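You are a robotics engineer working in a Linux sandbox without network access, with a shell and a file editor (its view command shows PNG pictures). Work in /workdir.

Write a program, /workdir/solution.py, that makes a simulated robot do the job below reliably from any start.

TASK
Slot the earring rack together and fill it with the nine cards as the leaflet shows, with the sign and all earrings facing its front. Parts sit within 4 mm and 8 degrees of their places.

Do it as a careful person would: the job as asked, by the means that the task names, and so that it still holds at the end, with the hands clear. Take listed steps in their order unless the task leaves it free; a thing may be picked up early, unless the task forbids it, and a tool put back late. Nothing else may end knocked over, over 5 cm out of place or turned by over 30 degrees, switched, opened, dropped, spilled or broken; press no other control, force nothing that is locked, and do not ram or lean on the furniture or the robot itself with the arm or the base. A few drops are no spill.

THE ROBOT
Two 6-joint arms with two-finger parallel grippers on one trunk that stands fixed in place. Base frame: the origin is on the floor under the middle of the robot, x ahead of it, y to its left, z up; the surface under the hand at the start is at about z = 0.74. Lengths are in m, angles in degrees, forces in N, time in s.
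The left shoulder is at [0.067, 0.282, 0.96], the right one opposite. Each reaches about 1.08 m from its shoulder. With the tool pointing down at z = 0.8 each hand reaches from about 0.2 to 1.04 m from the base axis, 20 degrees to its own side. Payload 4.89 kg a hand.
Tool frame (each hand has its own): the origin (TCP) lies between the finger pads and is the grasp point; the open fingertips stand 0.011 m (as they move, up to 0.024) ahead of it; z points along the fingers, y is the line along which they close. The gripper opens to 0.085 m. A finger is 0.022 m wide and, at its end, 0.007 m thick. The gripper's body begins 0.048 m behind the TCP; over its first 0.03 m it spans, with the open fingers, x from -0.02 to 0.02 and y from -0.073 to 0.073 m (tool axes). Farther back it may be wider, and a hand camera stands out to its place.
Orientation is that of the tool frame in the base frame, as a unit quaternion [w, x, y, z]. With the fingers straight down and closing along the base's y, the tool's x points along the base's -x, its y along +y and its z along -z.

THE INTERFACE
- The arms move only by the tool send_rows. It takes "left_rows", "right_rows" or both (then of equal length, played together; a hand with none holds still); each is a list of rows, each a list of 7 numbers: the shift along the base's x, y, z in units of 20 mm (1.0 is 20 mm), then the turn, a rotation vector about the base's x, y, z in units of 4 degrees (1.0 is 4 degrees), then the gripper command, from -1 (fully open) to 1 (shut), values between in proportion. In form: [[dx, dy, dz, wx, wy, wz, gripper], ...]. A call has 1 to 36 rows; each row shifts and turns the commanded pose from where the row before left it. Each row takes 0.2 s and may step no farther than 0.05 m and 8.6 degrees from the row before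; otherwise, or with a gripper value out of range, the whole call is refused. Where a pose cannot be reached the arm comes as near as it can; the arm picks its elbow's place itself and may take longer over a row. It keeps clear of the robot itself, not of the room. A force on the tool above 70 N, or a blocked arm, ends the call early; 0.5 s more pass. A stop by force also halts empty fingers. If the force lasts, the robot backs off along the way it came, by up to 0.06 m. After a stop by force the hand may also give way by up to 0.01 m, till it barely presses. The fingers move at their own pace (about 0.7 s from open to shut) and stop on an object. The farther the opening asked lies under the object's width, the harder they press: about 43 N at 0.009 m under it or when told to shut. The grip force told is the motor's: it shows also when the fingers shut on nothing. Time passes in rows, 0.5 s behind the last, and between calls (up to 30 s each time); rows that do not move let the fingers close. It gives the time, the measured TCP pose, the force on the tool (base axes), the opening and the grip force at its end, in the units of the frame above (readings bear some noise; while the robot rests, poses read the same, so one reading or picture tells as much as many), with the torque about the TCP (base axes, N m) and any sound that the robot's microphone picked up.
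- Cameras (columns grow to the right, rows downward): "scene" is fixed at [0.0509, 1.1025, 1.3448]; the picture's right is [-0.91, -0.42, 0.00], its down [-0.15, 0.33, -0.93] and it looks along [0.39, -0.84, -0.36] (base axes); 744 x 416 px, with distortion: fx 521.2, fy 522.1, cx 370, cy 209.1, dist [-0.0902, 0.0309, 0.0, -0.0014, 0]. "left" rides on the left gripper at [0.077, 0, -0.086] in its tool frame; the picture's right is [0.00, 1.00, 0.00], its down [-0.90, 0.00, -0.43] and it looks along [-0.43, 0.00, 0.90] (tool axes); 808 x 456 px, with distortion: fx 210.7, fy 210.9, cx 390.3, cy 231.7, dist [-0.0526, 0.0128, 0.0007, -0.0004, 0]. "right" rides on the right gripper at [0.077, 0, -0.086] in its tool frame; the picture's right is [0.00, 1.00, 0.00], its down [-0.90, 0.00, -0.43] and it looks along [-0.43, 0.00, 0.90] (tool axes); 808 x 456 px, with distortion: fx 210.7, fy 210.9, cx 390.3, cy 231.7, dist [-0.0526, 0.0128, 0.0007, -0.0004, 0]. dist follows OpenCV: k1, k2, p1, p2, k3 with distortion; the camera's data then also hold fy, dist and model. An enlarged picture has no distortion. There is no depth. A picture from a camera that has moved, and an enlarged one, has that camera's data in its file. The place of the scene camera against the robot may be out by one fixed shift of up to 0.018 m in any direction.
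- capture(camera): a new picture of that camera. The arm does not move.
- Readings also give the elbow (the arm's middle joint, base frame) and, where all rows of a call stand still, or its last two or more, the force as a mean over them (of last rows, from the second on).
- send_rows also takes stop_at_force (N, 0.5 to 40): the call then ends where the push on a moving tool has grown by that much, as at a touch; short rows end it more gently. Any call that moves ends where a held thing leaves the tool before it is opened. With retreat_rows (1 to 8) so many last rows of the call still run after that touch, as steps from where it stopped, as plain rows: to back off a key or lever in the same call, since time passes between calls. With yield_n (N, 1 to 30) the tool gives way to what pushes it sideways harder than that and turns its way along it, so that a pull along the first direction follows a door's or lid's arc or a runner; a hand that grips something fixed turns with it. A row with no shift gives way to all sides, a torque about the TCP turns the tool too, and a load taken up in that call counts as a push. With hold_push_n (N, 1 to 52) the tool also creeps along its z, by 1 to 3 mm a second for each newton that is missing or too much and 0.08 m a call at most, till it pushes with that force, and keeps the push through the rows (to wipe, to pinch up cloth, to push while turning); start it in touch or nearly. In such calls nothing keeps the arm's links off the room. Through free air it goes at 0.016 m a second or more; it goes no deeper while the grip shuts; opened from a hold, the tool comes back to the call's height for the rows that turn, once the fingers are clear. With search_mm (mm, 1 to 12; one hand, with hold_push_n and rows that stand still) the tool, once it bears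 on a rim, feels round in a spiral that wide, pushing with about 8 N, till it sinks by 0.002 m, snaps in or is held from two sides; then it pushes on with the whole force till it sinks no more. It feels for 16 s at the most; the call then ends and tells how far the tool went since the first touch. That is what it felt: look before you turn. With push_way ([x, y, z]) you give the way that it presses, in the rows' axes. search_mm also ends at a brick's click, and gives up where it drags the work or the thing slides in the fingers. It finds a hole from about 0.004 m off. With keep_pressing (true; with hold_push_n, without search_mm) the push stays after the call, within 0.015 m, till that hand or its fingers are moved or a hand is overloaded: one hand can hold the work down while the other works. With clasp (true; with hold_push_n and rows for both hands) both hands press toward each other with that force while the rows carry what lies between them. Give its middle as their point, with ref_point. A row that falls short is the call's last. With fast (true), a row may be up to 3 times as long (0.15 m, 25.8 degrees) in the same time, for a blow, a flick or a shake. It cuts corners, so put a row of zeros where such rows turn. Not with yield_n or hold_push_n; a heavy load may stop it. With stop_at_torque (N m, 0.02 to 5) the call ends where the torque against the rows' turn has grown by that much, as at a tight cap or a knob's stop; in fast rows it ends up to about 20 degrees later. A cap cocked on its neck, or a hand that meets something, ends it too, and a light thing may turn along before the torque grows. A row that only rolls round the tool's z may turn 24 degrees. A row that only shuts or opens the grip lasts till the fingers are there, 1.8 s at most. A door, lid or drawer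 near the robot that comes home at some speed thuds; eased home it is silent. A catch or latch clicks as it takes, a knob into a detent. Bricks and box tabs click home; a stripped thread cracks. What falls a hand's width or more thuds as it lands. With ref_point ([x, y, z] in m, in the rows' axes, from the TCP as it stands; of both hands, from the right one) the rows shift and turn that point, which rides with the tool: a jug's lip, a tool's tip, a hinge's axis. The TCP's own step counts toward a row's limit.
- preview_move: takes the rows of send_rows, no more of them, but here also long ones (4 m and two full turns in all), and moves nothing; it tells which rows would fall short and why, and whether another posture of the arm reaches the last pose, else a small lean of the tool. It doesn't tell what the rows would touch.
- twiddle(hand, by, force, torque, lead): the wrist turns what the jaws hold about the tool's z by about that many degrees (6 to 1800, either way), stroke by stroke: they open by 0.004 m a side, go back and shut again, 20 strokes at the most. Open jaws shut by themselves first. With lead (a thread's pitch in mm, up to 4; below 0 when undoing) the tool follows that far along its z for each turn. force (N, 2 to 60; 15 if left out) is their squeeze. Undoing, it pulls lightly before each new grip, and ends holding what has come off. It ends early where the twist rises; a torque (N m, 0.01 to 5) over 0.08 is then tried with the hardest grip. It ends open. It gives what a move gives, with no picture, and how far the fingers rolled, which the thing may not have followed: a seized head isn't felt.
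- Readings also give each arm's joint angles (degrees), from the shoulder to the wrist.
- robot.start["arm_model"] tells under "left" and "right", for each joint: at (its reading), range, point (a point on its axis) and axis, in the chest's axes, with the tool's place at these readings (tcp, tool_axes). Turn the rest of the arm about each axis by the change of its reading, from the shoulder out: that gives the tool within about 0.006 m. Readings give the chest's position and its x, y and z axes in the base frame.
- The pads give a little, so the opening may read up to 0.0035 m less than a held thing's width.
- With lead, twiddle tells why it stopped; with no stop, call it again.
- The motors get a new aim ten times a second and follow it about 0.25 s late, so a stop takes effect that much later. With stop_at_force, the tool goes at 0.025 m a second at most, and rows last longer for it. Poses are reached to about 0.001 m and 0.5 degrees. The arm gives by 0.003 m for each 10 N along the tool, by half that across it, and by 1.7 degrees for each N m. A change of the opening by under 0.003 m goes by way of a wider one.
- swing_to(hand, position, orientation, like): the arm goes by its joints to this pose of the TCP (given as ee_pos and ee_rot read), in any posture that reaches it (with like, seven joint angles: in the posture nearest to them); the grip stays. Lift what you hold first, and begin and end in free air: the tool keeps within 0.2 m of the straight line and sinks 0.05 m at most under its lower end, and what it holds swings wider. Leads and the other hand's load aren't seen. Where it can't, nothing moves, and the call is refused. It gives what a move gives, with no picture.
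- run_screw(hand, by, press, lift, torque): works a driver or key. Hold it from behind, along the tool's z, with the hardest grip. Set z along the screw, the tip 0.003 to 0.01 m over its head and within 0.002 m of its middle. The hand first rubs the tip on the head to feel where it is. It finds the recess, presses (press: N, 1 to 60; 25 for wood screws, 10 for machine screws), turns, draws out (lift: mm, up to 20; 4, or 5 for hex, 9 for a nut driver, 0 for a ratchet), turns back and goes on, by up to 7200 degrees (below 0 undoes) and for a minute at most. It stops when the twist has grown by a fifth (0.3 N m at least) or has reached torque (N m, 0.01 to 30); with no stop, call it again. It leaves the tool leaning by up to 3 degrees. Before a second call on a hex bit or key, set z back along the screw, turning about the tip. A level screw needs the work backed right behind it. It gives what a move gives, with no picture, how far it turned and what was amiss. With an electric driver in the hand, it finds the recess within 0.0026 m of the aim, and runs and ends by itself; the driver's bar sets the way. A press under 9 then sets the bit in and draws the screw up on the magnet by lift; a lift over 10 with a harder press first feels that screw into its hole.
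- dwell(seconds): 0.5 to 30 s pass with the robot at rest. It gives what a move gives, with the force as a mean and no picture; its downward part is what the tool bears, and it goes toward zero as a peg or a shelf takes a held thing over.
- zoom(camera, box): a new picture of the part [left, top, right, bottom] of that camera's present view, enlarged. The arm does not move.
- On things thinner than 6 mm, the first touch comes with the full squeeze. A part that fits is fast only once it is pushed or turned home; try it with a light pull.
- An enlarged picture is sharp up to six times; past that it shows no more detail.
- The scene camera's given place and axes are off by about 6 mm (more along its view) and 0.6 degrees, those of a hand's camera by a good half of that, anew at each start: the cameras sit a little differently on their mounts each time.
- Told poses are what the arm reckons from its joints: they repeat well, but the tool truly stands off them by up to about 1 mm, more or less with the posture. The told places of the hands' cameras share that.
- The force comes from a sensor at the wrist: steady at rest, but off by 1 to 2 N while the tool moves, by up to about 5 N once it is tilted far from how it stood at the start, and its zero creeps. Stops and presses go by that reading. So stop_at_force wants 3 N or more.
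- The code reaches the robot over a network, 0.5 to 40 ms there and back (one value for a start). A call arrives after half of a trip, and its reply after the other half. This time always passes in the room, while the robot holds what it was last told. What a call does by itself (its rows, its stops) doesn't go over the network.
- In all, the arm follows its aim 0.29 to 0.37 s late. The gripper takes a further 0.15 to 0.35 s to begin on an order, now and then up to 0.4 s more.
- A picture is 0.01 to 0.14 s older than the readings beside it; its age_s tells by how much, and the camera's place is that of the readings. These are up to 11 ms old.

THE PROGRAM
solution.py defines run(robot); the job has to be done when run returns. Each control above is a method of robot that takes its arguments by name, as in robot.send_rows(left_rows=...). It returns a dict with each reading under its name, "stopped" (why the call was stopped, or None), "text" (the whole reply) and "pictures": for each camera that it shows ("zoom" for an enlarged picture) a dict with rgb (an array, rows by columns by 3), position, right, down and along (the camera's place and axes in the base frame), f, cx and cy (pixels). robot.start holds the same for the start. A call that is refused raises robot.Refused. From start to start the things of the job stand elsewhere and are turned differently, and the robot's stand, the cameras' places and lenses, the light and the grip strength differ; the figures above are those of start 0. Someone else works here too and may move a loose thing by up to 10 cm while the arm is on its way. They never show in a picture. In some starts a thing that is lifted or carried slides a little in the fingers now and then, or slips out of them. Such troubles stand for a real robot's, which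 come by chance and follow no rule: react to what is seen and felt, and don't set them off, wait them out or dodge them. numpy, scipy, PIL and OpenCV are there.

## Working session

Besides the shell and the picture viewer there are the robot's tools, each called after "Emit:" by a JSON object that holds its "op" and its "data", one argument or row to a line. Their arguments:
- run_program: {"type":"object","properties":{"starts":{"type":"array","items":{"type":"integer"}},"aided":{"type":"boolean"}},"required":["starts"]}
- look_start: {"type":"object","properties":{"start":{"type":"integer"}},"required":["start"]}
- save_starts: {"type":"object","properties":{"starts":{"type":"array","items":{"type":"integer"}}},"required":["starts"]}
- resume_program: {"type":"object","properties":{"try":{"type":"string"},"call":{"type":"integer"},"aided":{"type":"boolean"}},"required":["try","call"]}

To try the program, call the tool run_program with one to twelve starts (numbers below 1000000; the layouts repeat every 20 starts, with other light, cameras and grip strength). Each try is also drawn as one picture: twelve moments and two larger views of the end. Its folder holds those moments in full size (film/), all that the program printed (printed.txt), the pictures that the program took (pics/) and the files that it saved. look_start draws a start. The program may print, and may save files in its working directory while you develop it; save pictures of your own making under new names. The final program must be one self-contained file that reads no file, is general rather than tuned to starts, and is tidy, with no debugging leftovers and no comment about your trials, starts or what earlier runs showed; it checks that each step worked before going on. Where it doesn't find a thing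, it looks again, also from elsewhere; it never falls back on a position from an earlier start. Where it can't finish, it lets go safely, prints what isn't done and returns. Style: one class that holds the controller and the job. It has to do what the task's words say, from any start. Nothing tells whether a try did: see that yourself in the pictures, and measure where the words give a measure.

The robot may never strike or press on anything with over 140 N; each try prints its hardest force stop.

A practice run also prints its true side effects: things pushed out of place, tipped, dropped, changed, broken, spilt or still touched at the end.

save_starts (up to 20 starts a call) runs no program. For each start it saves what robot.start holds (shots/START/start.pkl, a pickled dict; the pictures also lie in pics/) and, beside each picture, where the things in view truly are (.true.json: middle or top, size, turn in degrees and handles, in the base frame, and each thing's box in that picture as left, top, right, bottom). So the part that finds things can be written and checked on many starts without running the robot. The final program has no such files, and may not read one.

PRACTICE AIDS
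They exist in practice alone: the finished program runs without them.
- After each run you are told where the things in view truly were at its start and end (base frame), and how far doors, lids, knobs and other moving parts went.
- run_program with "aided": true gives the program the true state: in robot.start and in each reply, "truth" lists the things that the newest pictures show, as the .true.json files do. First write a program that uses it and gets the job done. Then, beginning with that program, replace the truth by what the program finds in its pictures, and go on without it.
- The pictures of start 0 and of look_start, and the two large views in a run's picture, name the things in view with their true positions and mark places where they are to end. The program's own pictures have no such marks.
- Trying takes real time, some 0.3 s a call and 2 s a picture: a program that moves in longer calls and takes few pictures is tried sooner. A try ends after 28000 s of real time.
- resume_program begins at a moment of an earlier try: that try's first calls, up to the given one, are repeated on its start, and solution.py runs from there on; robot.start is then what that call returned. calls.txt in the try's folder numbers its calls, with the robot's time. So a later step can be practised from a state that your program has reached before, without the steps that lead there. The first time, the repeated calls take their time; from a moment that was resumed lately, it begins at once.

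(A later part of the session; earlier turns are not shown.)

```bash
cd /workdir && sed -n 312,387p src/p0_head.py; sed -n 1,185p src/p1_motion.py
```

```text
        lift=45, depth=12, marks=grid([], [], []),
        grasps=grasps(9, 30, [(0, 0, -6, 33), (3, 0, 34, 63), (4, 0, -46, 18)], [90],
                      [(abs(tilt - 15) / 8, tilt) for tilt in range(5, 60, 10)])
        + grasps(9, 30, [(8, 0, 60, 166)], (90, -90), [(abs(tilt) / 8, tilt) for tilt in range(-30, 31, 15)]),
        pinches=pinches(PANEL, "x", 9, 26, [(0, -52, 16), (0, 0, 16), (0, 52, 16), (0, 55, 75), (0, 60, 120), (0, 60, 170)], 5)
        + pinches(PANEL, "y", 20, 36, [(0, 60, 116), (0, 60, 150)], 3.3)),
    "rail": SimpleNamespace(
        lift=45, depth=6, marks=grid([], [], []),
        grasps=grasps(22, 42, [(0, 0, 0, 7), (3, 25, 0, 7), (3, -25, 0, 7)], (0, 180), SLIGHT_TILTS),
        pinches=[grasp for cost, xs in ((0, (-50, 50)), (4, (-95, 0, 95))) for axis, width in (("y", 22), ("z", 23))
                 for grasp in pinches(RAIL, axis, width, 38, grid(xs, [0], [11.5]), 3, cost)]),
    "card": SimpleNamespace(
        lift=38, depth=CARD_DEPTH, marks=grid((-12, -10, 10, 12), [-5.3], (22, 25, 28)),
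        grasps=grasps(1.4, 17, [(0, 0, 0, 50), (1, 8, 0, 50), (1, -8, 0, 50)], (0, 180), SLIGHT_TILTS),
        pinches=pinches(CARD, "y", 1.4, 13, grid((-14, 0, 14), [0], (7, 57)), 3)
        + earring_pinches(),
        edge_pinches=[grasp for grasp in pinches(CARD, "y", 1.4, 20, grid((-13, 13), [0], (4, 60)), 3)
                      if grasp.pose[0, 2] * grasp.pose[0, 3] < -33.5]),
    "sign": SimpleNamespace(
        lift=48, depth=22, marks=grid(range(-88, 89, 16), [-2.2], (14, 32)),
        grasps=grasps(4, 24, [(0, -10, 0, 23)], [0], SLIGHT_TILTS) + grasps(4, 24, [(0, 10, 0, 23)], [180], SLIGHT_TILTS),
        pinches=pinches(SIGN, "y", 4, 20, grid((-95, -50, 50, 95), [0], [23]), -5)
        + pinches(SIGN, "z", 46, 58, grid((-45, 45), [0], [23]), 1.7, 2)),
}

# The leaflet's steps: the parts and their places in the base's frame.
LEAFLET_STEPS = [
    ("panel", [shift(x) for x in PANEL_XS]),
    *(("rail", [shift(0, y, floor - 5), shift(0, y, floor - 5) @ turn(z=180)]) for y, floor in STEPS),
    *((colour + " card", [shift(x, y, floor + 18 - CARD_DEPTH) for x in SLOT_XS])
      for colour, (y, floor) in zip(("black", "white", "brown"), STEPS)),
    ("sign", [shift(0, 60, 172)]),
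]

# Colours as ranges of warmth, greenness and brightness (logarithms, against the table's).
TINTS = {"table": ((-0.3, 0.08), (-0.06, 0.06), (-9, 9)), "grey": ((0.08, 0.33), (-0.08, 0.05), (-0.9, 9)),
         "paper": ((0.15, 0.6), (-0.04, 0.15), (-0.6, 9)), "wood": ((0.38, 0.82), (0.03, 0.2), (-1.2, 9)),
         "brown": ((0.82, 1.4), (-0.1, 0.1), (-9, 9)), "green": ((-0.3, 0.5), (0.1, 0.6), (-9, -0.4)),
         "black card": ((0.06, 0.5), (-0.06, 0.15), (-9, -0.15)), "white card": ((0.14, 0.55), (-0.05, 0.055), (-1.3, 9)),
         "brown card": ((0.5, 1.15), (0.01, 0.18), (-1.3, 9)), "any wood": ((0.15, 1.0), (0, 0.25), (-9, 9))}

# Points of each kind of thing that show a colour (weight above 0), or do not.
PROBES = {
    "base": [("brown", 1, rim(106, 71, 12)), ("brown", -1, rim(124, 89, 12))],
    "rail": [("wood", 1, rim(106, 6, 23)), ("wood", -1, rim(122, 22, 23))],
    "panel": [("wood", 0.6, grid([0], range(-60, 61, 20), [25])), ("wood", 0.6, grid([0], [60], (90, 140, 185)))],
    "panel holder": [("wood", -1, rim(55, 88, 25)), ("grey", 0.4, rim(45, 76, 10))],
    "sign": [("green", 0.7, grid(range(-90, 91, 15), [0], [28])), ("wood", 0.5, grid(range(-105, 106, 15), [0], [46]))],
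    "sign holder": [("grey", 0.5, rim(119, 19, 10)), ("table", -0.3, rim(119, 19, 10)),
                    ("table", 0.3, rim(134, 34, 10)), ("grey", -0.5, rim(134, 34, 10))],
    "card": [],
    "card holder": [("grey", 0.7, np.r_[rim(100, 52, 10), grid((-36, 36), range(-40, 41, 20), [10])]),
                    ("table", -0.5, rim(100, 52, 10)), ("table", 0.5, rim(115, 67, 10)), ("grey", -0.5, rim(115, 67, 10))],
    "leaflet": [(tint, weight, carry(turn(x=-30), points)) for tint, weight, points in (
        ("paper", 1, grid(range(-208, 209, 26), [0], (6, 100))), ("paper", 0.3, grid((-208, 208), [0], (200, 300))),
        ("paper", -1, np.r_[grid(range(-200, 201, 40), [0], [-10]), grid((-225, 225), [0], (6, 100, 200))]))],
}

# What there is to find: how many, the height of its origin over the table, and what stands in it.
STOCK = {"base": (1, 6, None, ()), "rail": (3, 0, None, ()), "leaflet": (1, 1, None, ()),
         "panel holder": (1, 6, "panel", ((-27, 0, 0), (27, 0, 0))), "sign holder": (1, 6, "sign", ((0, 0, 0),)),
         "card holder": (1, 6, "card", TRAY_SLOTS)}

CUBE_TURNS = np.array([turn(*vector) for vector in Rotation.create_group("O").as_rotvec(degrees=True)])
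DIRECTIONS = 12    # into how many classes the directions of edges are sorted
CAMERA = shift(77, 0, -86.2) @ turn(y=-25.5) @ turn(z=90)    # a hand's camera in its tool frame
SIDE = {"left": 1, "right": -1}
OTHER = {"left": "right", "right": "left"}
SHOULDER = {hand: np.array([60, 420 * side, 960]) for hand, side in SIDE.items()}
UPPER_ARM, FOREARM = 425.0, 392.0


class Setback(Exception):
    """A step did not work out."""


class RackBuilder:
    """Drives both arms: finds the parts, carries each to its place and checks that it sits there."""

    def __init__(self, robot):
        self.robot = robot
        self.now = robot.start
        self.lens = {hand: robot.start["pictures"][hand] for hand in SIDE}
        self.bias = {hand: np.zeros(3) for hand in SIDE}
        self.mount = {hand: np.eye(4) for hand in SIDE}
        self.lag = {hand: np.zeros(6) for hand in SIDE}
        self.jaws = {hand: OPEN for hand in SIDE}
        self.load = {hand: None for hand in SIDE}
        self.table_colour = {}
        self.corner = corner_shape(930, -560)
        self.lot = np.random.default_rng(0)
        self.things = []
        self.failed = []
        self.base = None
        for hand in SIDE:
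            self.note_camera(hand, self.lens[hand])
        self.aim = {hand: self.tool(hand) for hand in SIDE}

    # ------------------------------------------------------------------ arms

    def tool(self, hand):
        """The measured pose of a hand, on the same footing as the told poses of its camera."""
        w, x, y, z = self.now[hand + "_ee_rot"]
        pose = shift(*(1000 * np.array(self.now[hand + "_ee_pos"]) + self.bias[hand]))
        pose[:3, :3] = Rotation.from_quat([x, y, z, w]).as_matrix()
        return pose

    def opening(self, hand):
        return 1000 * self.now[hand + "_gripper_width"]

    @staticmethod
    def posture(hand, position, direction):
        """How the arm stands for a tool that points along direction: its wrist's joints, from the shoulder."""
        centre = position - 242 * direction - SHOULDER[hand]
        azimuth = np.arctan2(centre[1], centre[0]) + SIDE[hand] * np.arcsin(134 / max(np.hypot(*centre[:2]), 135))
        outward = np.array([np.cos(azimuth), np.sin(azimuth), 0])
        inward = SIDE[hand] * np.array([outward[1], -outward[0], 0])
        axis = SIDE[hand] * np.cross(inward, direction)
        centre = centre - 134 * inward
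        joint = centre - 100 * unit(axis)
        return SimpleNamespace(centre=centre, joint=joint, axis=axis, inward=inward, span=np.linalg.norm(joint))

    def arm_shape(self, hand, pose):
        """Boxes round the links of the arm whose hand is at this pose."""
        arm = self.posture(hand, pose[:3, 3], pose[:3, 2])
        along = (UPPER_ARM ** 2 - FOREARM ** 2 + arm.span ** 2) / (2 * arm.span)
        aside = SIDE[hand] * np.cross(arm.inward, unit(arm.joint)) * np.sqrt(max(UPPER_ARM ** 2 - along ** 2, 0))
        elbow = along * unit(arm.joint) + aside
        starts = np.array([np.zeros(3), elbow, elbow, arm.joint, arm.joint])
        ends = np.array([elbow, elbow + unit(arm.joint - elbow), arm.joint, arm.joint + [0, 0, 1], arm.centre])
        offsets, widths, radii = np.array([(138, 62, 62), (38, 100, 62), (7, 50, 50), (38, 96, 48), (134, 48, 50)]).T
        ways, across = unit(ends - starts), np.tile(arm.inward, (5, 1))
        return SimpleNamespace(edges=np.zeros((0, 4, 3)), axes=np.stack([ways, across, np.cross(ways, across)], axis=1),
                               centres=SHOULDER[hand] + (starts + ends) / 2 + offsets[:, None] * across,
                               halves=np.c_[np.linalg.norm(ends - starts, axis=1) / 2 + radii, widths, radii])

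    def roll(self, hand, pose):
        """The angle of the last joint at this pose."""
        axis = self.posture(hand, pose[:3, 3], pose[:3, 2]).axis
        return np.degrees(np.arctan2(axis @ pose[:3, 1], -axis @ pose[:3, 0]))

    def reaches(self, hand, pose, stretch=803):
        """Whether the arm gets to this pose, away from the limits of its length and its wrist."""
        arm = self.posture(hand, pose[:3, 3], pose[:3, 2])
        return 190 < arm.span < stretch and np.linalg.norm(arm.axis) > 0.4 and abs(self.roll(hand, pose)) < 168

    def between(self, hand, start, end, speed):
        """Poses a row apart on a straight way that starts and ends gently and keeps the last joint in range."""
        rolls = self.roll(hand, start), self.roll(hand, end)

        def at(share):
            position = start[:3, 3] + share * (end[:3, 3] - start[:3, 3])
            z = unit(start[:3, 2] + share * (end[:3, 2] - start[:3, 2]))
            x = -unit(self.posture(hand, position, z).axis)
            pose = shift(*position)
            pose[:3, :3] = np.c_[x, np.cross(z, x), z]
            return pose @ turn(z=rolls[0] + share * (rolls[1] - rolls[0]))

        coarse = [at(share) for share in np.linspace(0, 1, 13)]
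        angle = 12 * max(np.linalg.norm(to_six(inv(a) @ b)[3:]) for a, b in zip(coarse, coarse[1:]))
        count = int(np.ceil(1.5 * max(np.linalg.norm(end[:3, 3] - start[:3, 3]) / speed, angle / 8, 0.1)))
        return [at(share * share * (3 - 2 * share)) for share in np.arange(1, count + 1) / count]

    def play(self, hand, poses, **options):
        """Sends the hand through these poses; tells whether it went all the way."""
        grip = float(np.clip(1 - 2 * self.jaws[hand] / OPEN, -1, 1))
        for first in range(0, len(poses), 36):
            rows = []
            for pose in poses[first:first + 36]:
                last, self.aim[hand] = self.aim[hand], pose
                rows.append([*((pose - last)[:3, 3] / 20).tolist(), *(to_six(pose @ inv(last))[3:] / 4).tolist(), grip])
            self.now = self.robot.send_rows(**{hand + "_rows": rows}, **options)
            miss = to_six(inv(self.aim[hand]) @ self.tool(hand))
            halted = self.now["stopped"] or (first + 36 >= len(poses) and np.abs(miss).max() > 7)
            if halted:
                self.aim[hand], self.lag[hand] = self.tool(hand), np.zeros(6)
            self.check_loads()
            if halted:
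                return False
        self.lag[hand] += (1.0 if len(poses) > 12 else 0.5) * (miss - self.lag[hand])
        return True

    def holds(self, hand, grasp):
        """Whether the fingers are still kept apart by what they have shut on."""
        return self.opening(hand) > grasp.shut + 0.35 * (grasp.width - grasp.shut)

    def check_loads(self):
        """Notices a part that has left the fingers."""
        for hand, part in self.load.items():
            if part is not None and not self.holds(hand, part.grasp):
                part.pose, part.astray, self.load[hand] = self.tool(hand) @ part.held, True, None
                self.set_jaws(hand, part.grasp.opening)
                raise Setback("the %s slipped out of the fingers" % part.name)

    def move(self, hand, *stations, speed=45.0, rest=2, **options):
        """Moves straight from station to station (speed in mm a row); tells whether it went all the way."""
        poses = []
        for station in stations:
            poses += self.between(hand, poses[-1] if poses else self.aim[hand], station, speed)
        return self.play(hand, poses + poses[-1:] * rest, **options)

    def follow(self, hand, poses, **options):
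        """Like play, for a way on which nothing should stop the hand."""
        if not self.play(hand, poses, **options):
            raise Setback("the %s hand was held up" % hand)

    def go(self, hand, goal, speed=45.0):
        self.follow(hand, self.between(hand, self.aim[hand], goal, speed))

    def set_jaws(self, hand, opening):
        self.jaws[hand] = opening
        self.play(hand, [self.aim[hand]])

    def corrected(self, hand, goal):
        """The aim that brings the measured pose to goal, as far as their difference has lasted over the last moves."""
        return goal @ to_pose(-self.lag[hand])

    # ------------------------------------------------------------------ free ways

    def obstacles(self, *ignored):
        """All that stands on the table, as pairs of a model and its pose."""
        return [(thing.model, thing.pose) for thing in self.things
                if all(thing is not other for other in (*ignored, *self.load.values()))]

    def scenery(self, *ignored):
        """One model of the table, the walls and all that stands there."""
        return joined([(self.corner, shift()), *self.obstacles(*ignored)])

    def outline(self, hand):
        """The hand with what it holds."""
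        part = self.load[hand]
        if part is None:
            return hand_shape(self.jaws[hand])
        return joined([(hand_shape(part.grasp.width), shift()), (part.model, part.held)])

    def swept(self, hand, poses, outline):
        """An arm and its hand's outline at all these poses."""
        return joined([(outline, pose) for pose in poses] + [(self.arm_shape(hand, pose), shift()) for pose in poses])

    def room(self, hand, poses, outline, scenery):
        """The least clearance of an arm over these poses; none at all where it cannot follow them."""
        if not all(self.reaches(hand, pose, 816) for pose in poses):
            return -np.inf
        return gap(self.swept(hand, poses, outline), scenery)

    def keep_out(self, hand, pose=None):
        """The space round an arm, as it stands or with its hand at pose, that the other one leaves free."""
        pose = self.aim[hand] if pose is None else pose
        space = self.swept(hand, [pose, shift(z=-45) @ pose], self.outline(hand))
        space.halves += 12
        return space

    def climb(self, hand, pose, outline, scenery):
        """Poses a row apart that lead up from pose, drawing in where the arm gets short or the room tight."""
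        margin = min(self.room(hand, [pose], outline, scenery) - 0.3, 6)
        inward = np.degrees(np.arctan2(*(SHOULDER[hand] - pose[:3, 3])[1::-1]))
        steps = [np.array([0, 0, 15])] + [carry(turn(z=inward + swing), step) for step in ([6, 0, 15], [13, 0, 12], [18, 0, 4])
                                          for swing in (0, 35, -35, 70, -70)]
        poses = [pose]
        while poses[-1][2, 3] < 1190:
            stretch = max(self.posture(hand, poses[-1][:3, 3], pose[:3, 2]).span, 803)
```

```bash
cd /workdir && cat src/p3_stock.py
```

```text
    # ------------------------------------------------------------------ what is on the table

    def add(self, kind, pose, host=None):
        """Enters a thing in the list. It is astray while its pose is unknown, and sure when it is known which way round it is."""
        thing = SimpleNamespace(kind=kind, name=kind, model=MODELS[kind], pose=pose, host=host,
                                grasp=None, held=None, origin=None, seat=None, astray=False, sure=True, trail=[])
        self.things.append(thing)
        return thing

    def group(self, thing):
        """A thing with all that stands in it."""
        return [thing, *(other for other in self.things if other.host is thing)]

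    def group_model(self, thing):
        return joined([(member.model, inv(thing.pose) @ member.pose) for member in self.group(thing)])

    def shift_group(self, thing, pose):
        motion = pose @ inv(thing.pose)
        for member in self.group(thing):
            member.pose = motion @ member.pose

    def loads(self, view):
        """What the hands hold in this picture, as pairs of a model and its pose."""
        return [(part.model, view.tools[hand] @ part.held) for hand, part in self.load.items() if part is not None]

    def refit(self, views, thing, spread, *searches):
        """Brings the pose of a thing, and of all that stands in it, up to date; tells whether it was seen."""
        screens = self.obstacles(*self.group(thing)) + self.loads(views[0])
        fit = self.fit_warily(views, self.group_model(thing), thing.pose, spread, searches, screens, upright(thing.pose))
        if fit.match > 0.45:
            self.shift_group(thing, fit.pose)
        return fit.match > 0.45

    def survey(self, stations):
        """Pictures from well above the table, by each hand from its own side."""
        views = []
        for hand, side in SIDE.items():
            for x, y, yaw, tilt in stations:
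                self.travel(hand, pointing(x, side * y, 1080, side * yaw, tilt))
                views.append(self.picture(hand))
            self.park(hand)
        return views

    @staticmethod
    def looking(target, yaw, tilt, distance):
        """The pose of a hand whose camera looks at a point from this side and this far."""
        pose = pointing(0, 0, 0, yaw, tilt)
        return shift(*(target - distance * (pose @ turn(y=-19))[:3, 2] - (pose @ CAMERA)[:3, 3])) @ pose

    def vantage(self, hand, target, yaw, tilt, distance):
        """Brings the hand's camera to look at a point from this side, or tells that it cannot."""
        for scale in (1.0, 1.15, 1.3, 1.5):
            goal = self.looking(target, yaw, tilt, scale * distance)
            if self.reaches(hand, goal) and self.room(hand, [goal], self.outline(hand), self.scenery()) > 20:
                return self.make_way(hand, goal)
        return False

    def views_round(self, target, radius):
        """Pictures of a place from above and from all sides, by the nearer hand or else by the other."""
        views = []
        for hand in sorted(SIDE, key=lambda hand: -SIDE[hand] * target[1]):
            for yaw, tilt in ((0, 15), (-90, 15), (0, -19), (0, -50), (90, -50), (90, 15), (45, 15), (-45, 15)):
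                if len(views) < 5 and self.vantage(hand, target, SIDE[hand] * yaw, tilt, 190 + radius):
                    views.append(self.picture(hand, target + radius * grid((-1, 1), (-1, 1), (-0.3, 0.3))))
        if not views:
            raise Setback("no hand can look at the place")
        for thing in self.things:
            if thing.host is None and not thing.astray and thing.kind != "leaflet":
                self.refit(views, thing, (3, 3, 0.7, 0.1, 0.1, 1.5), (5, 5, 0, 0, 0, 2))
        return views

    def take_stock(self):
        """Finds everything on the table, looking from more places as long as something is missing."""
        views = self.survey([(540, 250, 0, 0), (780, 250, 0, 5), (650, 100, 90, 0)])
        for hand in SIDE:
            self.note_table([view for view in views if view.hand == hand])
        ahead = self.wall(views, [grid([x], range(0, 400, 10), [TABLE]) for x in range(930, 1300, 5)])[0]
        right = self.wall(views, [grid(range(350, 720, 10), [y], [TABLE]) for y in range(-545, -850, -5)])[1]
        self.corner = corner_shape(ahead, right)
        missing = {}
        for kind, (count, height, part, places) in STOCK.items():
            missing[kind] = [self.add(kind, shift(z=TABLE + height)) for _ in range(count)]
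            for place in places:
                self.add(part, shift(z=TABLE + height) @ shift(*place), missing[kind][0])
        for stations in ([], [(430, 120, 0, 0), (660, 60, 0, 10)], [(620, 330, -60, 0), (760, 150, 50, 5)]):
            views += self.survey(stations) if missing else []
            for kind, things in list(missing.items()):
                yaws = range(0, 360 if kind in ("panel holder", "leaflet") else 180, 3)
                poses = self.search(views, things[0], (700, -30), 520, yaws, len(things))
                if len(poses) == len(things):
                    for thing, pose in zip(missing.pop(kind), poses):
                        self.shift_group(thing, pose)
        if missing:
            raise Setback("not found: " + ", ".join(missing))
        self.base = self.things[0]
        for hand in SIDE:
            self.calibrate(hand)
        for thing in self.things:
            if thing.host is None and thing.kind not in ("base", "leaflet"):
                self.refit(views, thing, (6, 6, 0.3, 0.05, 0.05, 3), (6, 6, 0, 0, 0, 3), LENGTHWISE)
        self.read_sign()
        self.read_cards()

    def find_again(self, hand, thing):
        """Looks from above, and from more and more sides, for a thing that has been moved."""
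        views, centre, yaw = [], thing.pose[:3, 3], heading(thing.pose)
        others = [other for other in self.things if other is not thing and other.kind == thing.kind and other.host is None]
        for swing in (0, 60, -60, 120, -120):
            if not self.vantage(hand, centre, swing - SIDE[hand] * 15, 0 if swing else 10, 400):
                continue
            views.append(self.picture(hand, centre + rectangle(230, 230, 0)))
            poses = self.search(views, thing, centre, 140, yaw + np.arange(-60, 61, 3), 1 + len(others))
            poses = [pose for pose in poses if all(np.linalg.norm((pose - other.pose)[:3, 3]) > 20 for other in others)]
            if poses:
                return self.shift_group(thing, min(poses, key=lambda pose: np.linalg.norm(pose[:3, 3] - centre)))
        raise Setback("the %s was not found again" % thing.name)

    def locate(self, part, seats):
        """Finds a part that has gone astray: in its holder, in a seat, or in wider and wider circles round where it was lost."""
        pivot, screens = shift(*middle(part.model)), self.obstacles(part)
        holder, home = part.origin
        rests = [holder.pose @ home] * (holder is not part) + [self.base.pose @ seat for seat in seats]
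        centre, size = np.r_[(part.pose @ pivot)[:2, 3], TABLE + 35], np.linalg.norm(extent(part.model))
        finds = []
        for radius in (75, 150, 260):
            views = self.views_round(centre, radius + 0.7 * size)
            found = [(score, self.fit(views, part.model, pose, (3, 3, 3, 4, 4, 4), None, screens, pose @ pivot))
                     for pose, score in self.hunt(views, part, centre, radius, [part.pose, *rests])]
            found += [(0.35, self.fit(views, part.model, pose, (1, 1, 2, 3, 2, 1), None, screens, pose))
                      for pose in rests if not len(KINDS[part.kind].marks) or self.facing(views, part, pose) > 0.3]
            finds += [((fit.match > 0.55) * (score + fit.match * fit.samples / (fit.samples + 30)), fit, views)
                      for score, fit in found]
            merit, fit, views = max(finds, key=lambda find: find[0])
            self.note("HUNT", part.name, [(round(float(a), 2), round(float(b.match), 2), (b.pose @ pivot)[:3, 3].round()) for a, b in sorted(found, key=lambda p: -p[0] - p[1].match)[:3]], merit)
            if merit > 0.88:
                break
        if merit < 0.72:
            raise Setback("the %s was not found again" % part.name)
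        part.pose, part.astray = self.best_turn(views, part, fit.pose, part.pose, 0.002).pose, False
        self.settle(views, part)
        part.sure = part.pose[2, 2] > 0.97 and (part.kind != "card" or self.facing(views, part, part.pose) > 0.3)
        at_home = holder is not part and np.linalg.norm((part.pose - holder.pose @ home)[:3, 3]) < 12
        part.host = holder if at_home and part.sure else None
        self.note("LOCATE", part.name, (part.pose @ pivot)[:3, 3], "y", part.pose[:3, 1], "z", part.pose[:3, 2], part.sure, part.host is not None)

    def settle(self, views, part):
        """Makes the pose of a part that lies flat on the table or on a holder exactly level."""
        pivot = shift(*middle(part.model))
        up = max(part.pose[:3, :3].T * np.sign(part.pose[2, :3])[:, None], key=lambda axis: axis[2])
        level = shift(*(part.pose @ pivot)[:3, 3]) @ turn(*np.degrees(np.cross(up, [0, 0, 1])))
        level = level @ shift(*-(part.pose @ pivot)[:3, 3]) @ part.pose
        height = min(carry(level, corners(part.model))[:, 2].min() - TABLE - np.array([0, 16]), key=abs)
        if up[2] > np.cos(np.radians(min(6, 150 / extent(part.model).max()))) and abs(height) < 3.5:
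            part.pose = shift(z=-height) @ level
            self.refit(views, part, (3, 3, 0.01, 0.01, 0.01, 3), None)

    def front_first(self, views, pose):
        """The base's pose, turned so that its brass plate lies at the front."""
        strip = grid(range(-24, 25, 4), [-72], [12])
        plain = np.median(self.colours_at(views, carry(pose, strip + [0, 40, 0])), axis=0)
        poses = [pose, pose @ turn(z=180)]
        contrasts = [np.linalg.norm((self.colours_at(views, carry(p, np.r_[strip - [0, 2, 0], strip + [0, 2, 0]])) - plain)
                                    * [1, 3, 1], axis=1).mean() for p in poses]
        return poses[int(np.argmax(contrasts))]

    def calibrate(self, hand):
        """Finds how the hand's camera sits on its mount, from pictures of the base taken from several sides."""
        for _ in range(3):
            views = []
            for yaw, tilt in ((0, 0), (0, -25), (90, -25), (90, 5), (-90, 5), (-90, -25), (0, 25), (45, 10), (-45, 10)):
                if len(views) < 6 and self.vantage(hand, self.base.pose[:3, 3], SIDE[hand] * yaw, tilt, 320):
                    views.append(self.picture(hand, carry(self.base.pose, corners(BASE)), 12))
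            agreeing = [self.solve_mount(hand, views, search) for search in ((11, 11, 14, 0, 0, 0), (4, 4, 4, 0, 0, 0), None)]
            if agreeing[-1] >= max(len(views) - 1, 4):
                self.base.pose = self.front_first(views, self.base.pose)
                return
            self.find_again(hand, self.base)
        raise Setback("the camera of the %s hand could not be calibrated" % hand)

    def solve_mount(self, hand, views, search):
        """Sets the camera's mount and the base's pose so that these pictures agree; tells how many of them do."""
        sightings = []
        for view in views:
            fit = self.fit([view], BASE, self.base.pose, (8, 8, 8, 1, 1, 3), search, self.obstacles(self.base))
            scatter = 4 * np.linalg.inv(fit.information + 1e-3 * np.eye(6)) + np.diag([0.4] * 3 + [0.04] * 3) ** 2
            if fit.match > 0.5:
                sightings.append((view.told, inv(self.eye(view)) @ fit.pose, np.linalg.cholesky(np.linalg.inv(scatter)).T))

        def base_at(x):
            return shift(x[6], x[7], TABLE + 6 + x[8]) @ turn(z=x[9])

        def residuals(x):
            misses = [weight @ to_six(inv(told @ to_pose(x[:6]) @ seen) @ base_at(x)) for told, seen, weight in sightings]
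            return np.concatenate([x[:3] / 5, x[3:6] / 0.35, x[8:9], *misses])

        if len(sightings) < 3:
            return 0
        start = np.r_[to_six(self.mount[hand]), self.base.pose[:2, 3], 0, heading(self.base.pose)]
        solution = least_squares(residuals, start, loss="soft_l1", f_scale=1.5)
        self.mount[hand], self.base.pose = to_pose(solution.x[:6]), base_at(solution.x)
        return int(np.sum(np.abs(solution.fun[7:]).reshape(-1, 6).max(axis=1) < 4))

    def face_view(self, thing, tilt, distance):
        """A picture of a holder with its parts from the side nearer to the robot, which becomes its front."""
        if thing.pose[:2, 1] @ thing.pose[:2, 3] < 0:
            for member in self.group(thing):
                member.pose = member.pose @ turn(z=180)
        for swing in (0, 20, -20):
            for hand in sorted(SIDE, key=lambda hand: -SIDE[hand] * thing.pose[1, 3]):
                if self.vantage(hand, thing.pose[:3, 3] + [0, 0, 30], heading(thing.pose) + 90 + swing, tilt, distance):
                    view = self.picture(hand, carry(thing.pose, corners(self.group_model(thing))))
                    if self.refit([view], thing, (4, 4, 0.3, 0.05, 0.05, 2), (6, 6, 0, 0, 0, 3)):
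                        return view
                    self.find_again(hand, thing)
                    break
        raise Setback("the %s could not be seen" % thing.name)

    def read_sign(self):
        """Tells the sign's green front from its plain back."""
        sign = next(thing for thing in self.things if thing.kind == "sign")
        view = self.face_view(sign.host, 25, 260)
        face = self.colours_at([view], carry(sign.pose, grid(range(-88, 89, 8), [-2], (20, 30, 40))))
        if np.median(face[:, 0] - 2 * face[:, 1]) > 0.1:
            sign.pose = sign.pose @ turn(z=180)

    def read_cards(self):
        """Tells the cards' colours, and on which side their earrings hang."""
        cards = [thing for thing in self.things if thing.kind == "card"]
        view = self.face_view(cards[0].host, 14, 240)
        plain = []
        for card in cards:
            top = self.colours_at([view], carry(card.pose, grid(range(-18, 19, 3), [-1], (52, 55, 58))))
            plain.append(np.median(top, axis=0))
            drops = self.colours_at([view], carry(card.pose, grid((-11, -10, -9, 9, 10, 11), [-4], range(24, 32))))
            if np.percentile(np.linalg.norm((drops - plain[-1]) * [1, 2, 0], axis=1), 70) < 0.4:
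                card.pose = card.pose @ turn(z=180)
            card.pose = card.pose @ SAG
        self.refit([view], cards[0].host, (3, 3, 0.3, 0.05, 0.05, 1), (3, 3, 0, 0, 0, 0))
        order = sorted(range(9), key=lambda k: plain[k][2] + plain[k][0])
        order[3:] = sorted(order[3:], key=lambda k: plain[k][0])
        for rank, k in enumerate(order):
            cards[k].name = ("black", "white", "brown")[rank // 3] + " card"
```

```bash
cd /workdir && sed -n 1,300p src/p4_job.py
```

```text
    # ------------------------------------------------------------------ taking a part

    @staticmethod
    def backed(pose, length):
        """A tool pose drawn back and up in the plane between its fingers."""
        return shift(*(length * unit([0, 0, 1] - pose[2, 1] * pose[:3, 1]))) @ pose

    def fits_hand(self, hand, pose, opening, rise, scenery, margin=2.5):
        """Whether the hand has room at this pose, and on the way up from it."""
        poses = [self.backed(pose, length) for length in np.linspace(0, rise, 5)]
        return all(self.reaches(hand, pose) for pose in poses) and self.room(hand, poses, hand_shape(opening), scenery) > margin

    def strain(self, hand, pose):
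        """How unhandy a pose is: far on the other arm's side, at a stretch, or with the wrist wound up."""
        span = self.posture(hand, pose[:3, 3], pose[:3, 2]).span
        return max(-SIDE[hand] * pose[1, 3], 0) / 40 + max(span - 770, 0) / 12 + max(abs(self.roll(hand, pose)) - 140, 0) / 10

    def distrust(self, hand, grasp):
        """A cost for what has already gone wrong with this hand and this grasp."""
        return sum(3 + 12 * (tried is grasp) for side, tried in self.failed if side == hand)

    def can_take(self, hand, part, grasp, margin=2.5):
        """Whether a hand can get to a part, and round it alone, with its fingertips just clear of what the part rests on."""
        pose, lift, scenery = stance(part.pose) @ grasp.pose, KINDS[part.kind].lift, self.scenery(part)
        return (self.fits_hand(hand, shift(z=2.5) @ pose, grasp.opening, lift, scenery, margin)
                and gap(joined([(hand_shape(grasp.width), shift(z=2.5) @ pose)]), scenery) > 0
                and self.accessible(hand, self.backed(pose, lift), hand_shape(grasp.opening)))

    def fits_seat(self, hand, part, grip, width, seat):
        """Whether a hand that holds a part at this pose has room to put it into this seat from above."""
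        return grip[2, 2] < -0.5 and abs(grip[2, 1]) < 0.1 and self.fits_hand(
            hand, self.base.pose @ seat @ grip, width + RELEASE, KINDS[part.kind].depth + HOVER, self.scenery(part))

    def can_deliver(self, hand, part, grip, width, seat, start):
        """Whether a hand that holds a part at this pose can bring it from start to its seat, and get away."""
        scenery = self.scenery(part)
        hover = shift(z=KINDS[part.kind].depth + HOVER) @ self.base.pose @ seat @ grip
        laden = joined([(hand_shape(width), shift()), (part.model, inv(grip))])
        filled = joined([(scenery, shift()), (part.model, self.base.pose @ seat)])
        return (self.fits_seat(hand, part, grip, width, seat) and self.route(hand, start, hover, laden, scenery)
                and self.route(hand, hover, self.parking(hand), hand_shape(width + RELEASE), filled))

    def plan(self, parts, seats):
        """The handiest way for one hand to bring one of these parts to one of these seats: hand, part and grasp."""
        kind = KINDS[parts[0].kind]
        options = []
        for hand, part, grasp, seat in itertools.product(SIDE, parts, kind.grasps, seats):
            strains = (self.strain(hand, shift(z=kind.lift) @ pose @ grasp.pose)
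                       for pose in (stance(part.pose), self.base.pose @ seat))
            options.append((grasp.cost + sum(strains) + self.distrust(hand, grasp), hand, part, grasp, seat))
        for _, hand, part, grasp, seat in sorted(options, key=lambda option: option[0]):
            lifted = shift(z=kind.lift) @ stance(part.pose) @ grasp.pose
            if (lifted[2, 2] < -0.5 and gap(joined([(hand_shape(50), grasp.pose)]), part.model) > 3
                    and self.fits_seat(hand, part, grasp.pose, grasp.width, seat) and self.can_take(hand, part, grasp)
                    and self.can_deliver(hand, part, grasp.pose, grasp.width, seat, lifted)):
                return hand, part, grasp
        return None

    def plan_pinch(self, part):
        """The handiest way to get hold of a part in any way at all: hand, part and grasp."""
        options = []
        for hand, grasp in itertools.product(SIDE, KINDS[part.kind].pinches):
            pose = part.pose @ grasp.pose
            if pose[2, 2] < -0.55 and self.distrust(hand, grasp) < 6:
                options.append((grasp.cost + 10 * pose[2, 2] + self.strain(hand, pose) + self.distrust(hand, grasp), hand, grasp))
        options.sort(key=lambda option: option[0])
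        return next(((hand, part, grasp) for margin in (2.5, 1) for _, hand, grasp in options
                     if self.can_take(hand, part, grasp, margin)), None)

    def grip(self, hand, part, grasp):
        """Shuts the fingers on a part, and takes it for the hand's load if they hold it and nothing more."""
        self.set_jaws(hand, grasp.shut)
        if not self.holds(hand, grasp) or self.opening(hand) > 1.1 * grasp.width + 0.9:
            self.set_jaws(hand, grasp.opening)
            return False
        slip = to_six(inv(self.tool(hand)) @ stance(part.pose) @ grasp.pose) * [1, 0, 1, 0, 1, 0]
        part.grasp, part.held, part.host = grasp, to_pose(slip) @ inv(grasp.pose), None
        self.load[hand], self.load[OTHER[hand]] = part, None
        return True

    def pick(self, hand, part, grasp):
        """Looks at a part from close by, takes hold of it and lifts it clear."""
        lift, holder = KINDS[part.kind].lift, part.host or part
        self.jaws[hand] = grasp.opening
        if not self.make_way(hand, self.backed(stance(part.pose) @ grasp.pose, lift)):
            self.failed.append((hand, grasp))
            raise Setback("the %s hand has no free way" % hand)
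        view = self.picture(hand, carry(holder.pose, corners(self.group_model(holder))))
        if not self.refit([view], holder, (3, 3, 0.7, 0.1, 0.1, 1.5), (5, 5, 0, 0, 0, 2), LENGTHWISE) and holder.origin is None:
            self.find_again(hand, holder)
            raise Setback("the %s was not where it had been" % part.name)
        part.origin = part.origin or (holder, inv(holder.pose) @ part.pose)
        aim = self.corrected(hand, stance(part.pose) @ grasp.pose)
        arrived = self.move(hand, self.backed(aim, lift - 6), aim, speed=7, rest=1, stop_at_force=7)
        arrived = arrived or np.linalg.norm((self.tool(hand) - aim)[:3, 3]) < 2.5
        if arrived and self.grip(hand, part, grasp):
            ways = [shift(z=lift) @ self.aim[hand], self.backed(self.aim[hand], lift)]
            rooms = [self.room(hand, self.between(hand, self.aim[hand], way, 8)[2:], self.outline(hand), self.scenery())
                     for way in ways]
            if self.move(hand, ways[int(np.argmax(rooms))], speed=12, rest=0, stop_at_force=14):
                return
            self.let_go(hand, self.tool(hand) @ part.held)
        else:
            self.go(hand, self.backed(aim, lift), speed=15)
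        self.failed.append((hand, grasp))
        part.host, part.astray = None, True
        raise Setback("the %s could not be taken" % part.name)

    def let_go(self, hand, pose):
        """Opens the fingers round the held part, which now rests at this pose, and draws them up."""
        part, self.load[hand] = self.load[hand], None
        part.pose = pose
        self.set_jaws(hand, part.grasp.width + RELEASE)
        self.go(hand, self.backed(self.aim[hand], KINDS[part.kind].depth + HOVER), speed=15)

    # ------------------------------------------------------------------ parts that lie where no hand gets hold of them

    @staticmethod
    def tipped(card, side, angle):
        """The pose of a card that lay face down, tipped over its earring towards one side, then over its edge."""
        over_earring, over_edge = shift(16 * side, -5.1), shift(22.5 * side, -0.7)
        return (card @ over_earring @ turn(z=-side * min(angle, SEESAW)) @ inv(over_earring)
                @ over_edge @ turn(z=-side * max(angle - SEESAW, 0)) @ inv(over_edge))

    def plan_tipping(self, card):
        """For a card that lies face down: the hand that presses one edge down, its poses, and the other's grasp."""
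        scenery, shut, options = self.scenery(card), hand_shape(0), []
        for hand, side in itertools.product(SIDE, (1, -1)):
            other, pinchers = OTHER[hand], []
            for grasp in KINDS["card"].edge_pinches:
                goal = self.tipped(card.pose, side, RAISED) @ grasp.pose
                way = [goal, goal @ shift(z=-40), goal @ shift(z=-STAND_OFF), self.withdrawn(goal)]
                if (grasp.pose[0, 2] * side > 0 and self.distrust(other, grasp) < 15
                        and self.room(other, way, hand_shape(grasp.opening), scenery) > 2.5):
                    pinchers.append((grasp, self.swept(other, way, hand_shape(grasp.opening))))
            stages = [self.tipped(card.pose, side, angle) for angle in np.linspace(0, SEESAW, 4)]
            for presser in PRESSERS if pinchers else ():
                tool = turn(z=heading(card.pose) + 90 - 90 * side) @ presser
                corner = min(FINGERTIPS, key=lambda point: carry(tool, point) @ stages[-1][:3, 1])
                presses = [shift(*carry(stage, [19.3 * side, 0.7, 32])) @ tool @ shift(*-corner) for stage in stages]
                way = [presses[0], shift(z=30) @ presses[0], self.withdrawn(presses[-1])]
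                if self.room(hand, way, shut, scenery) > 2.5:
                    space = self.swept(hand, way, shut)
                    options += [(clearance + self.lot.uniform(0, 10) - self.strain(hand, presses[0]),
                                 SimpleNamespace(hand=hand, side=side, presses=presses, grasp=grasp))
                                for grasp, pincher in pinchers if (clearance := min(gap(space, pincher), 10)) > 4]
        return max(options, key=lambda option: option[0])[1] if options else None

    @staticmethod
    def withdrawn(pose):
        return shift(z=30) @ pose @ shift(z=-45)

    def tip_up(self, card, tipping):
        """Presses a face-down card's edge to the table with one hand and takes the rising edge with the other."""
        hand, other, side, grasp, lying = tipping.hand, OTHER[tipping.hand], tipping.side, tipping.grasp, card.pose
        self.jaws[hand], self.jaws[other] = 0, grasp.opening
        self.failed.append((other, grasp))
        self.travel(other, self.tipped(lying, side, RAISED) @ grasp.pose @ shift(z=-STAND_OFF))
        if not self.pass_by(hand, shift(z=30) @ tipping.presses[0]):
            raise Setback("the %s hand has no free way" % hand)
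        points = carry(lying, middle(CARD) + grid(*[(-40, 40)] * 3))
        self.refit([self.picture(hand, points)], card, (2, 2, 0.01, 0.01, 0.01, 1), (4, 4, 0, 0, 0, 2))
        presses = [self.corrected(hand, card.pose @ inv(lying) @ press) for press in tipping.presses]
        card.pose, card.astray, edge = self.tipped(card.pose, side, SEESAW), True, shift(22.5 * side, -0.7, 32)
        self.go(hand, shift(z=4) @ presses[0], speed=8)
        self.move(hand, *presses, shift(z=-5) @ presses[-1], speed=1.2, stop_at_force=3.5)
        fit = self.fit_warily([self.picture(other, points), self.picture(hand, points)], CARD, card.pose, (2, 2, 2, 2, 2, 5),
                              (None, (5, 5, 0, 0, 0, 12)), self.obstacles(card), card.pose @ edge)
        self.note("TIPPED", fit.match, fit.moved)
        if fit.match > 0.5 and abs(fit.moved[5]) < 7:
            card.pose = fit.pose @ edge @ turn(z=-side * (RAISED - SEESAW) - fit.moved[5]) @ inv(edge)
            goal = self.corrected(other, card.pose @ grasp.pose)
            self.go(other, goal @ shift(z=-35), speed=15)
            card.astray = not (self.move(other, goal, speed=6, stop_at_force=5) and self.grip(other, card, grasp))
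        for arm in (hand, other):
            self.go(arm, self.withdrawn(self.aim[arm]), speed=15)
        if card.astray:
            raise Setback("the %s could not be taken by its raised edge" % card.name)
        self.failed.pop()

    def openness(self, part, places):
        """How far these places on the table lie from all other things, as far as both hands work well there."""
        outlines = along_edges(joined(self.obstacles(part)), 1500)[0][:, :2]
        distances = np.linalg.norm(places[:, None, :2] - outlines, axis=2).min(axis=1)
        stretch = np.max([np.linalg.norm((places - shoulder)[:, :2], axis=1) for shoulder in SHOULDER.values()], axis=0)
        return np.minimum(distances, 130) - 0.6 * np.maximum(stretch - 660, 0) - 5 * np.maximum(400 - places[:, 0], 0)

    def pushes(self, part):
        """Free, straight pushes towards open table and away from where a part has lain, the best first: start and step."""
        centre, others = carry(part.pose, middle(part.model)), [joined([other]) for other in self.obstacles(part)]
        points, options = carry(part.pose, corners(part.model)) - centre, []
        lying = joined([(part.model, shift(z=3) @ part.pose)])
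        heights = [TABLE + height for height in SKIMS] + [centre[2] + rise for rise in (0, 12) if centre[2] > TABLE + 22]
        for bearing, length in itertools.product(range(0, 360, 15), (25, 55, 90, 130)):
            way = turn(z=bearing)[:3, 0]
            moved = joined([(lying, shift(*(share * length * way))) for share in np.linspace(0.2, 1, 7)])
            if any(gap(moved, other) < min(gap(lying, other), 3) - 1.5 for other in others):
                continue
            merit = (self.openness(part, centre + length * way[None])[0] - 0.1 * length + self.lot.uniform(0, 20)
                     - sum(0.4 * max(120 - np.linalg.norm(centre + length * way - place), 0) for place in part.trail))
            for (cost, pusher), height in itertools.product(PUSHERS, heights):
                for nearer, aside in ((0, 0), *self.lot.uniform((-6, -22), (14, 22), (2, 2))):
                    behind = shift((points @ way).min() - 15 + nearer, aside)
                    start = shift(*centre[:2], height) @ turn(z=bearing) @ behind @ pusher
                    options.append((cost + (height - TABLE) / 2 + 2 * abs(aside) - merit, start, (length + 8) * way))
        return [option[1:] for option in sorted(options, key=lambda option: option[0])]

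    def plan_push(self, part):
        """The best push that a hand has room for: the hand, where it starts, and its step."""
        scenery, lying, shut = self.scenery(part), joined([(part.model, part.pose)]), hand_shape(0)
        for start, step in self.pushes(part):
            if gap(joined([(shut, shift(z=1.5) @ start)]), scenery) < 2.5:
                continue
            path = [shift(*(share * step + [0, 0, 1.5])) @ start for share in np.linspace(0, 1, 9)]
            descent = [shift(z=height) @ path[0] for height in (45, 30, 15, 0)]
            coming, pushing = (gap(joined([(shut, pose) for pose in poses]), lying) for poses in (descent, path))
            if coming < 1.5 or pushing > -1:
                continue
            for hand in sorted(SIDE, key=lambda hand: self.strain(hand, start)):
                if (self.room(hand, path + [shift(z=45) @ pose for pose in path], shut, scenery) > 2.5
                        and self.accessible(hand, descent[0], shut)):
                    return hand, start, step
        raise Setback("no hand gets at the %s" % part.name)

    def nudge(self, part):
        """Pushes a part towards free table with the shut fingertips."""
        hand, start, step = self.plan_push(part)
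        self.note("NUDGE", hand, carry(start, [0, 0, 24]), step, "z", start[:3, 2], "y", start[:3, 1])
        self.jaws[hand], self.failed = 0, []
        part.trail.append(carry(part.pose, middle(part.model)))
        self.travel(hand, shift(z=46.5) @ start)
        start, part.astray = self.corrected(hand, start), True
        self.move(hand, start, speed=7, rest=0, stop_at_force=4)
        if self.tool(hand)[2, 3] < start[2, 3] + 3:
            down = self.aim[hand]
            self.move(hand, shift(*step) @ down, speed=8, rest=0, stop_at_force=5)
            part.pose = shift(*(self.aim[hand] - down)[:3, 3]) @ part.pose
        self.go(hand, shift(*(-3 * unit(step) + [0, 0, 45])) @ self.aim[hand], speed=15)

    # ------------------------------------------------------------------ from one hand to the other

    def meet(self, hand, stations, opening, stand_off):
        """Brings the idle hand before one of these poses in the frame of the other's load; tells which, if any."""
        part, other, count = self.load[hand], OTHER[hand], 30000
        tools = np.tile(np.eye(4), (count, 1, 1))
        tools[:, :3, :3] = Rotation.from_quat(self.lot.normal(size=(count, 4))).as_matrix()
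        tools[:, :3, 3] = self.lot.uniform((400, -250, 860), (720, 250, 1100), (count, 3))
        chosen = self.lot.integers(len(stations), size=count)
        seconds = tools @ part.held @ np.array([pose for _, pose in stations])[chosen]
        costs = (np.array([cost for cost, _ in stations])[chosen] / 2 + tools[:, 2, 3] / 100
                 + 3 * (np.linalg.norm(tools[:, :2, 3] - self.base.pose[:2, 3], axis=1) < 170))
        for side, poses in ((hand, tools), (other, seconds)):
            costs += 8 * (1 + poses[:, 2, 2]) ** 2 + 3 * SIDE[side] * poses[:, 1, 2] - poses[:, 0, 2]
        scenery, self.jaws[other] = self.scenery(), opening

        def roomy(k):
            ways = {side: [poses[k], poses[k] @ shift(z=-stand_off)] for side, poses in ((hand, tools), (other, seconds))}
            return (all(self.reaches(side, pose) for side in SIDE for pose in ways[side])
                    and all(self.room(side, ways[side], self.outline(side), scenery) > 25 for side in SIDE)
                    and all(self.room(side, ways[side], shape([], []), self.swept(rest, ways[rest], self.outline(rest))) > 25
                            for side, rest in OTHER.items()))

        order = sorted(np.argsort(costs)[:1500],
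                       key=lambda k: costs[k] + self.strain(hand, tools[k]) + self.strain(other, seconds[k]))
        for k in itertools.islice(filter(roomy, order), 4):
            if self.make_way(hand, tools[k]) and self.pass_by(other, seconds[k] @ shift(z=-stand_off)):
                return chosen[k]
        return None

    def examine(self, hand):
        """Shows the held part to the other hand's camera, to see how it sits in the fingers and which way round."""
        part, other = self.load[hand], OTHER[hand]
        pivot, size = shift(*middle(part.model)), np.linalg.norm(extent(part.model))
        centre = (part.held @ pivot)[:3, 3]
        sides = [side for side in (1, -1) if side * part.held[1, 1] < 0.5]
        stations = [(abs(slant) / 15, inv(part.held) @ shift(*centre) @ turn(x=-90 * side + slant)
                     @ self.looking(np.zeros(3), yaw, -19, 210 + size))
                    for side in sides for slant in (-25, 0, 25) for yaw in range(0, 360, 30)]
        if self.meet(hand, stations, self.jaws[other], 0) is None:
            raise Setback("the %s could not be shown to the other hand" % part.name)
        tool = self.tool(hand)
        views = [self.picture(side, carry(tool, centre + grid(*[(-size, size)] * 3))) for side in (other, hand)]
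        fit = self.fit_warily(views, part.model, tool @ part.held, (4, 1, 5, 1.5, 6, 1.5),
                              (None, (5, 0, 8, 0, 8, 0), (12, 0, 18, 0, 25, 0), LENGTHWISE), self.obstacles(), tool @ shift(z=18))
        self.note("EXAMINE", part.name, round(fit.match, 2), fit.moved)
        fit = self.best_turn(views, part, fit.pose, fit.pose, 0.03)
        if fit.match < 0.5:
            raise Setback("the %s was not made out in the fingers" % part.name)
        part.held = inv(tool) @ fit.pose
        part.sure = part.kind != "card" or self.facing(views, part, fit.pose) > 0.3
        if not part.sure:
            raise Setback("the front of the %s was not seen" % part.name)

    def hand_over(self, hand, seats):
        """Passes the held part to the other hand, if possible in a grasp that can put it into one of these seats."""
        part, other = self.load[hand], OTHER[hand]
        kind, giver = KINDS[part.kind], joined([(hand_shape(part.grasp.width + RELEASE), inv(part.held))])
        free = [grasp for grasp in kind.grasps + kind.pinches if not grasp.shut
                and gap(joined([(hand_shape(grasp.opening), grasp.pose @ shift(z=-length)) for length in (0, 30)]), giver) > 2]
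        handy = [grasp for grasp in kind.grasps if any(grasp is some for some in free)
```

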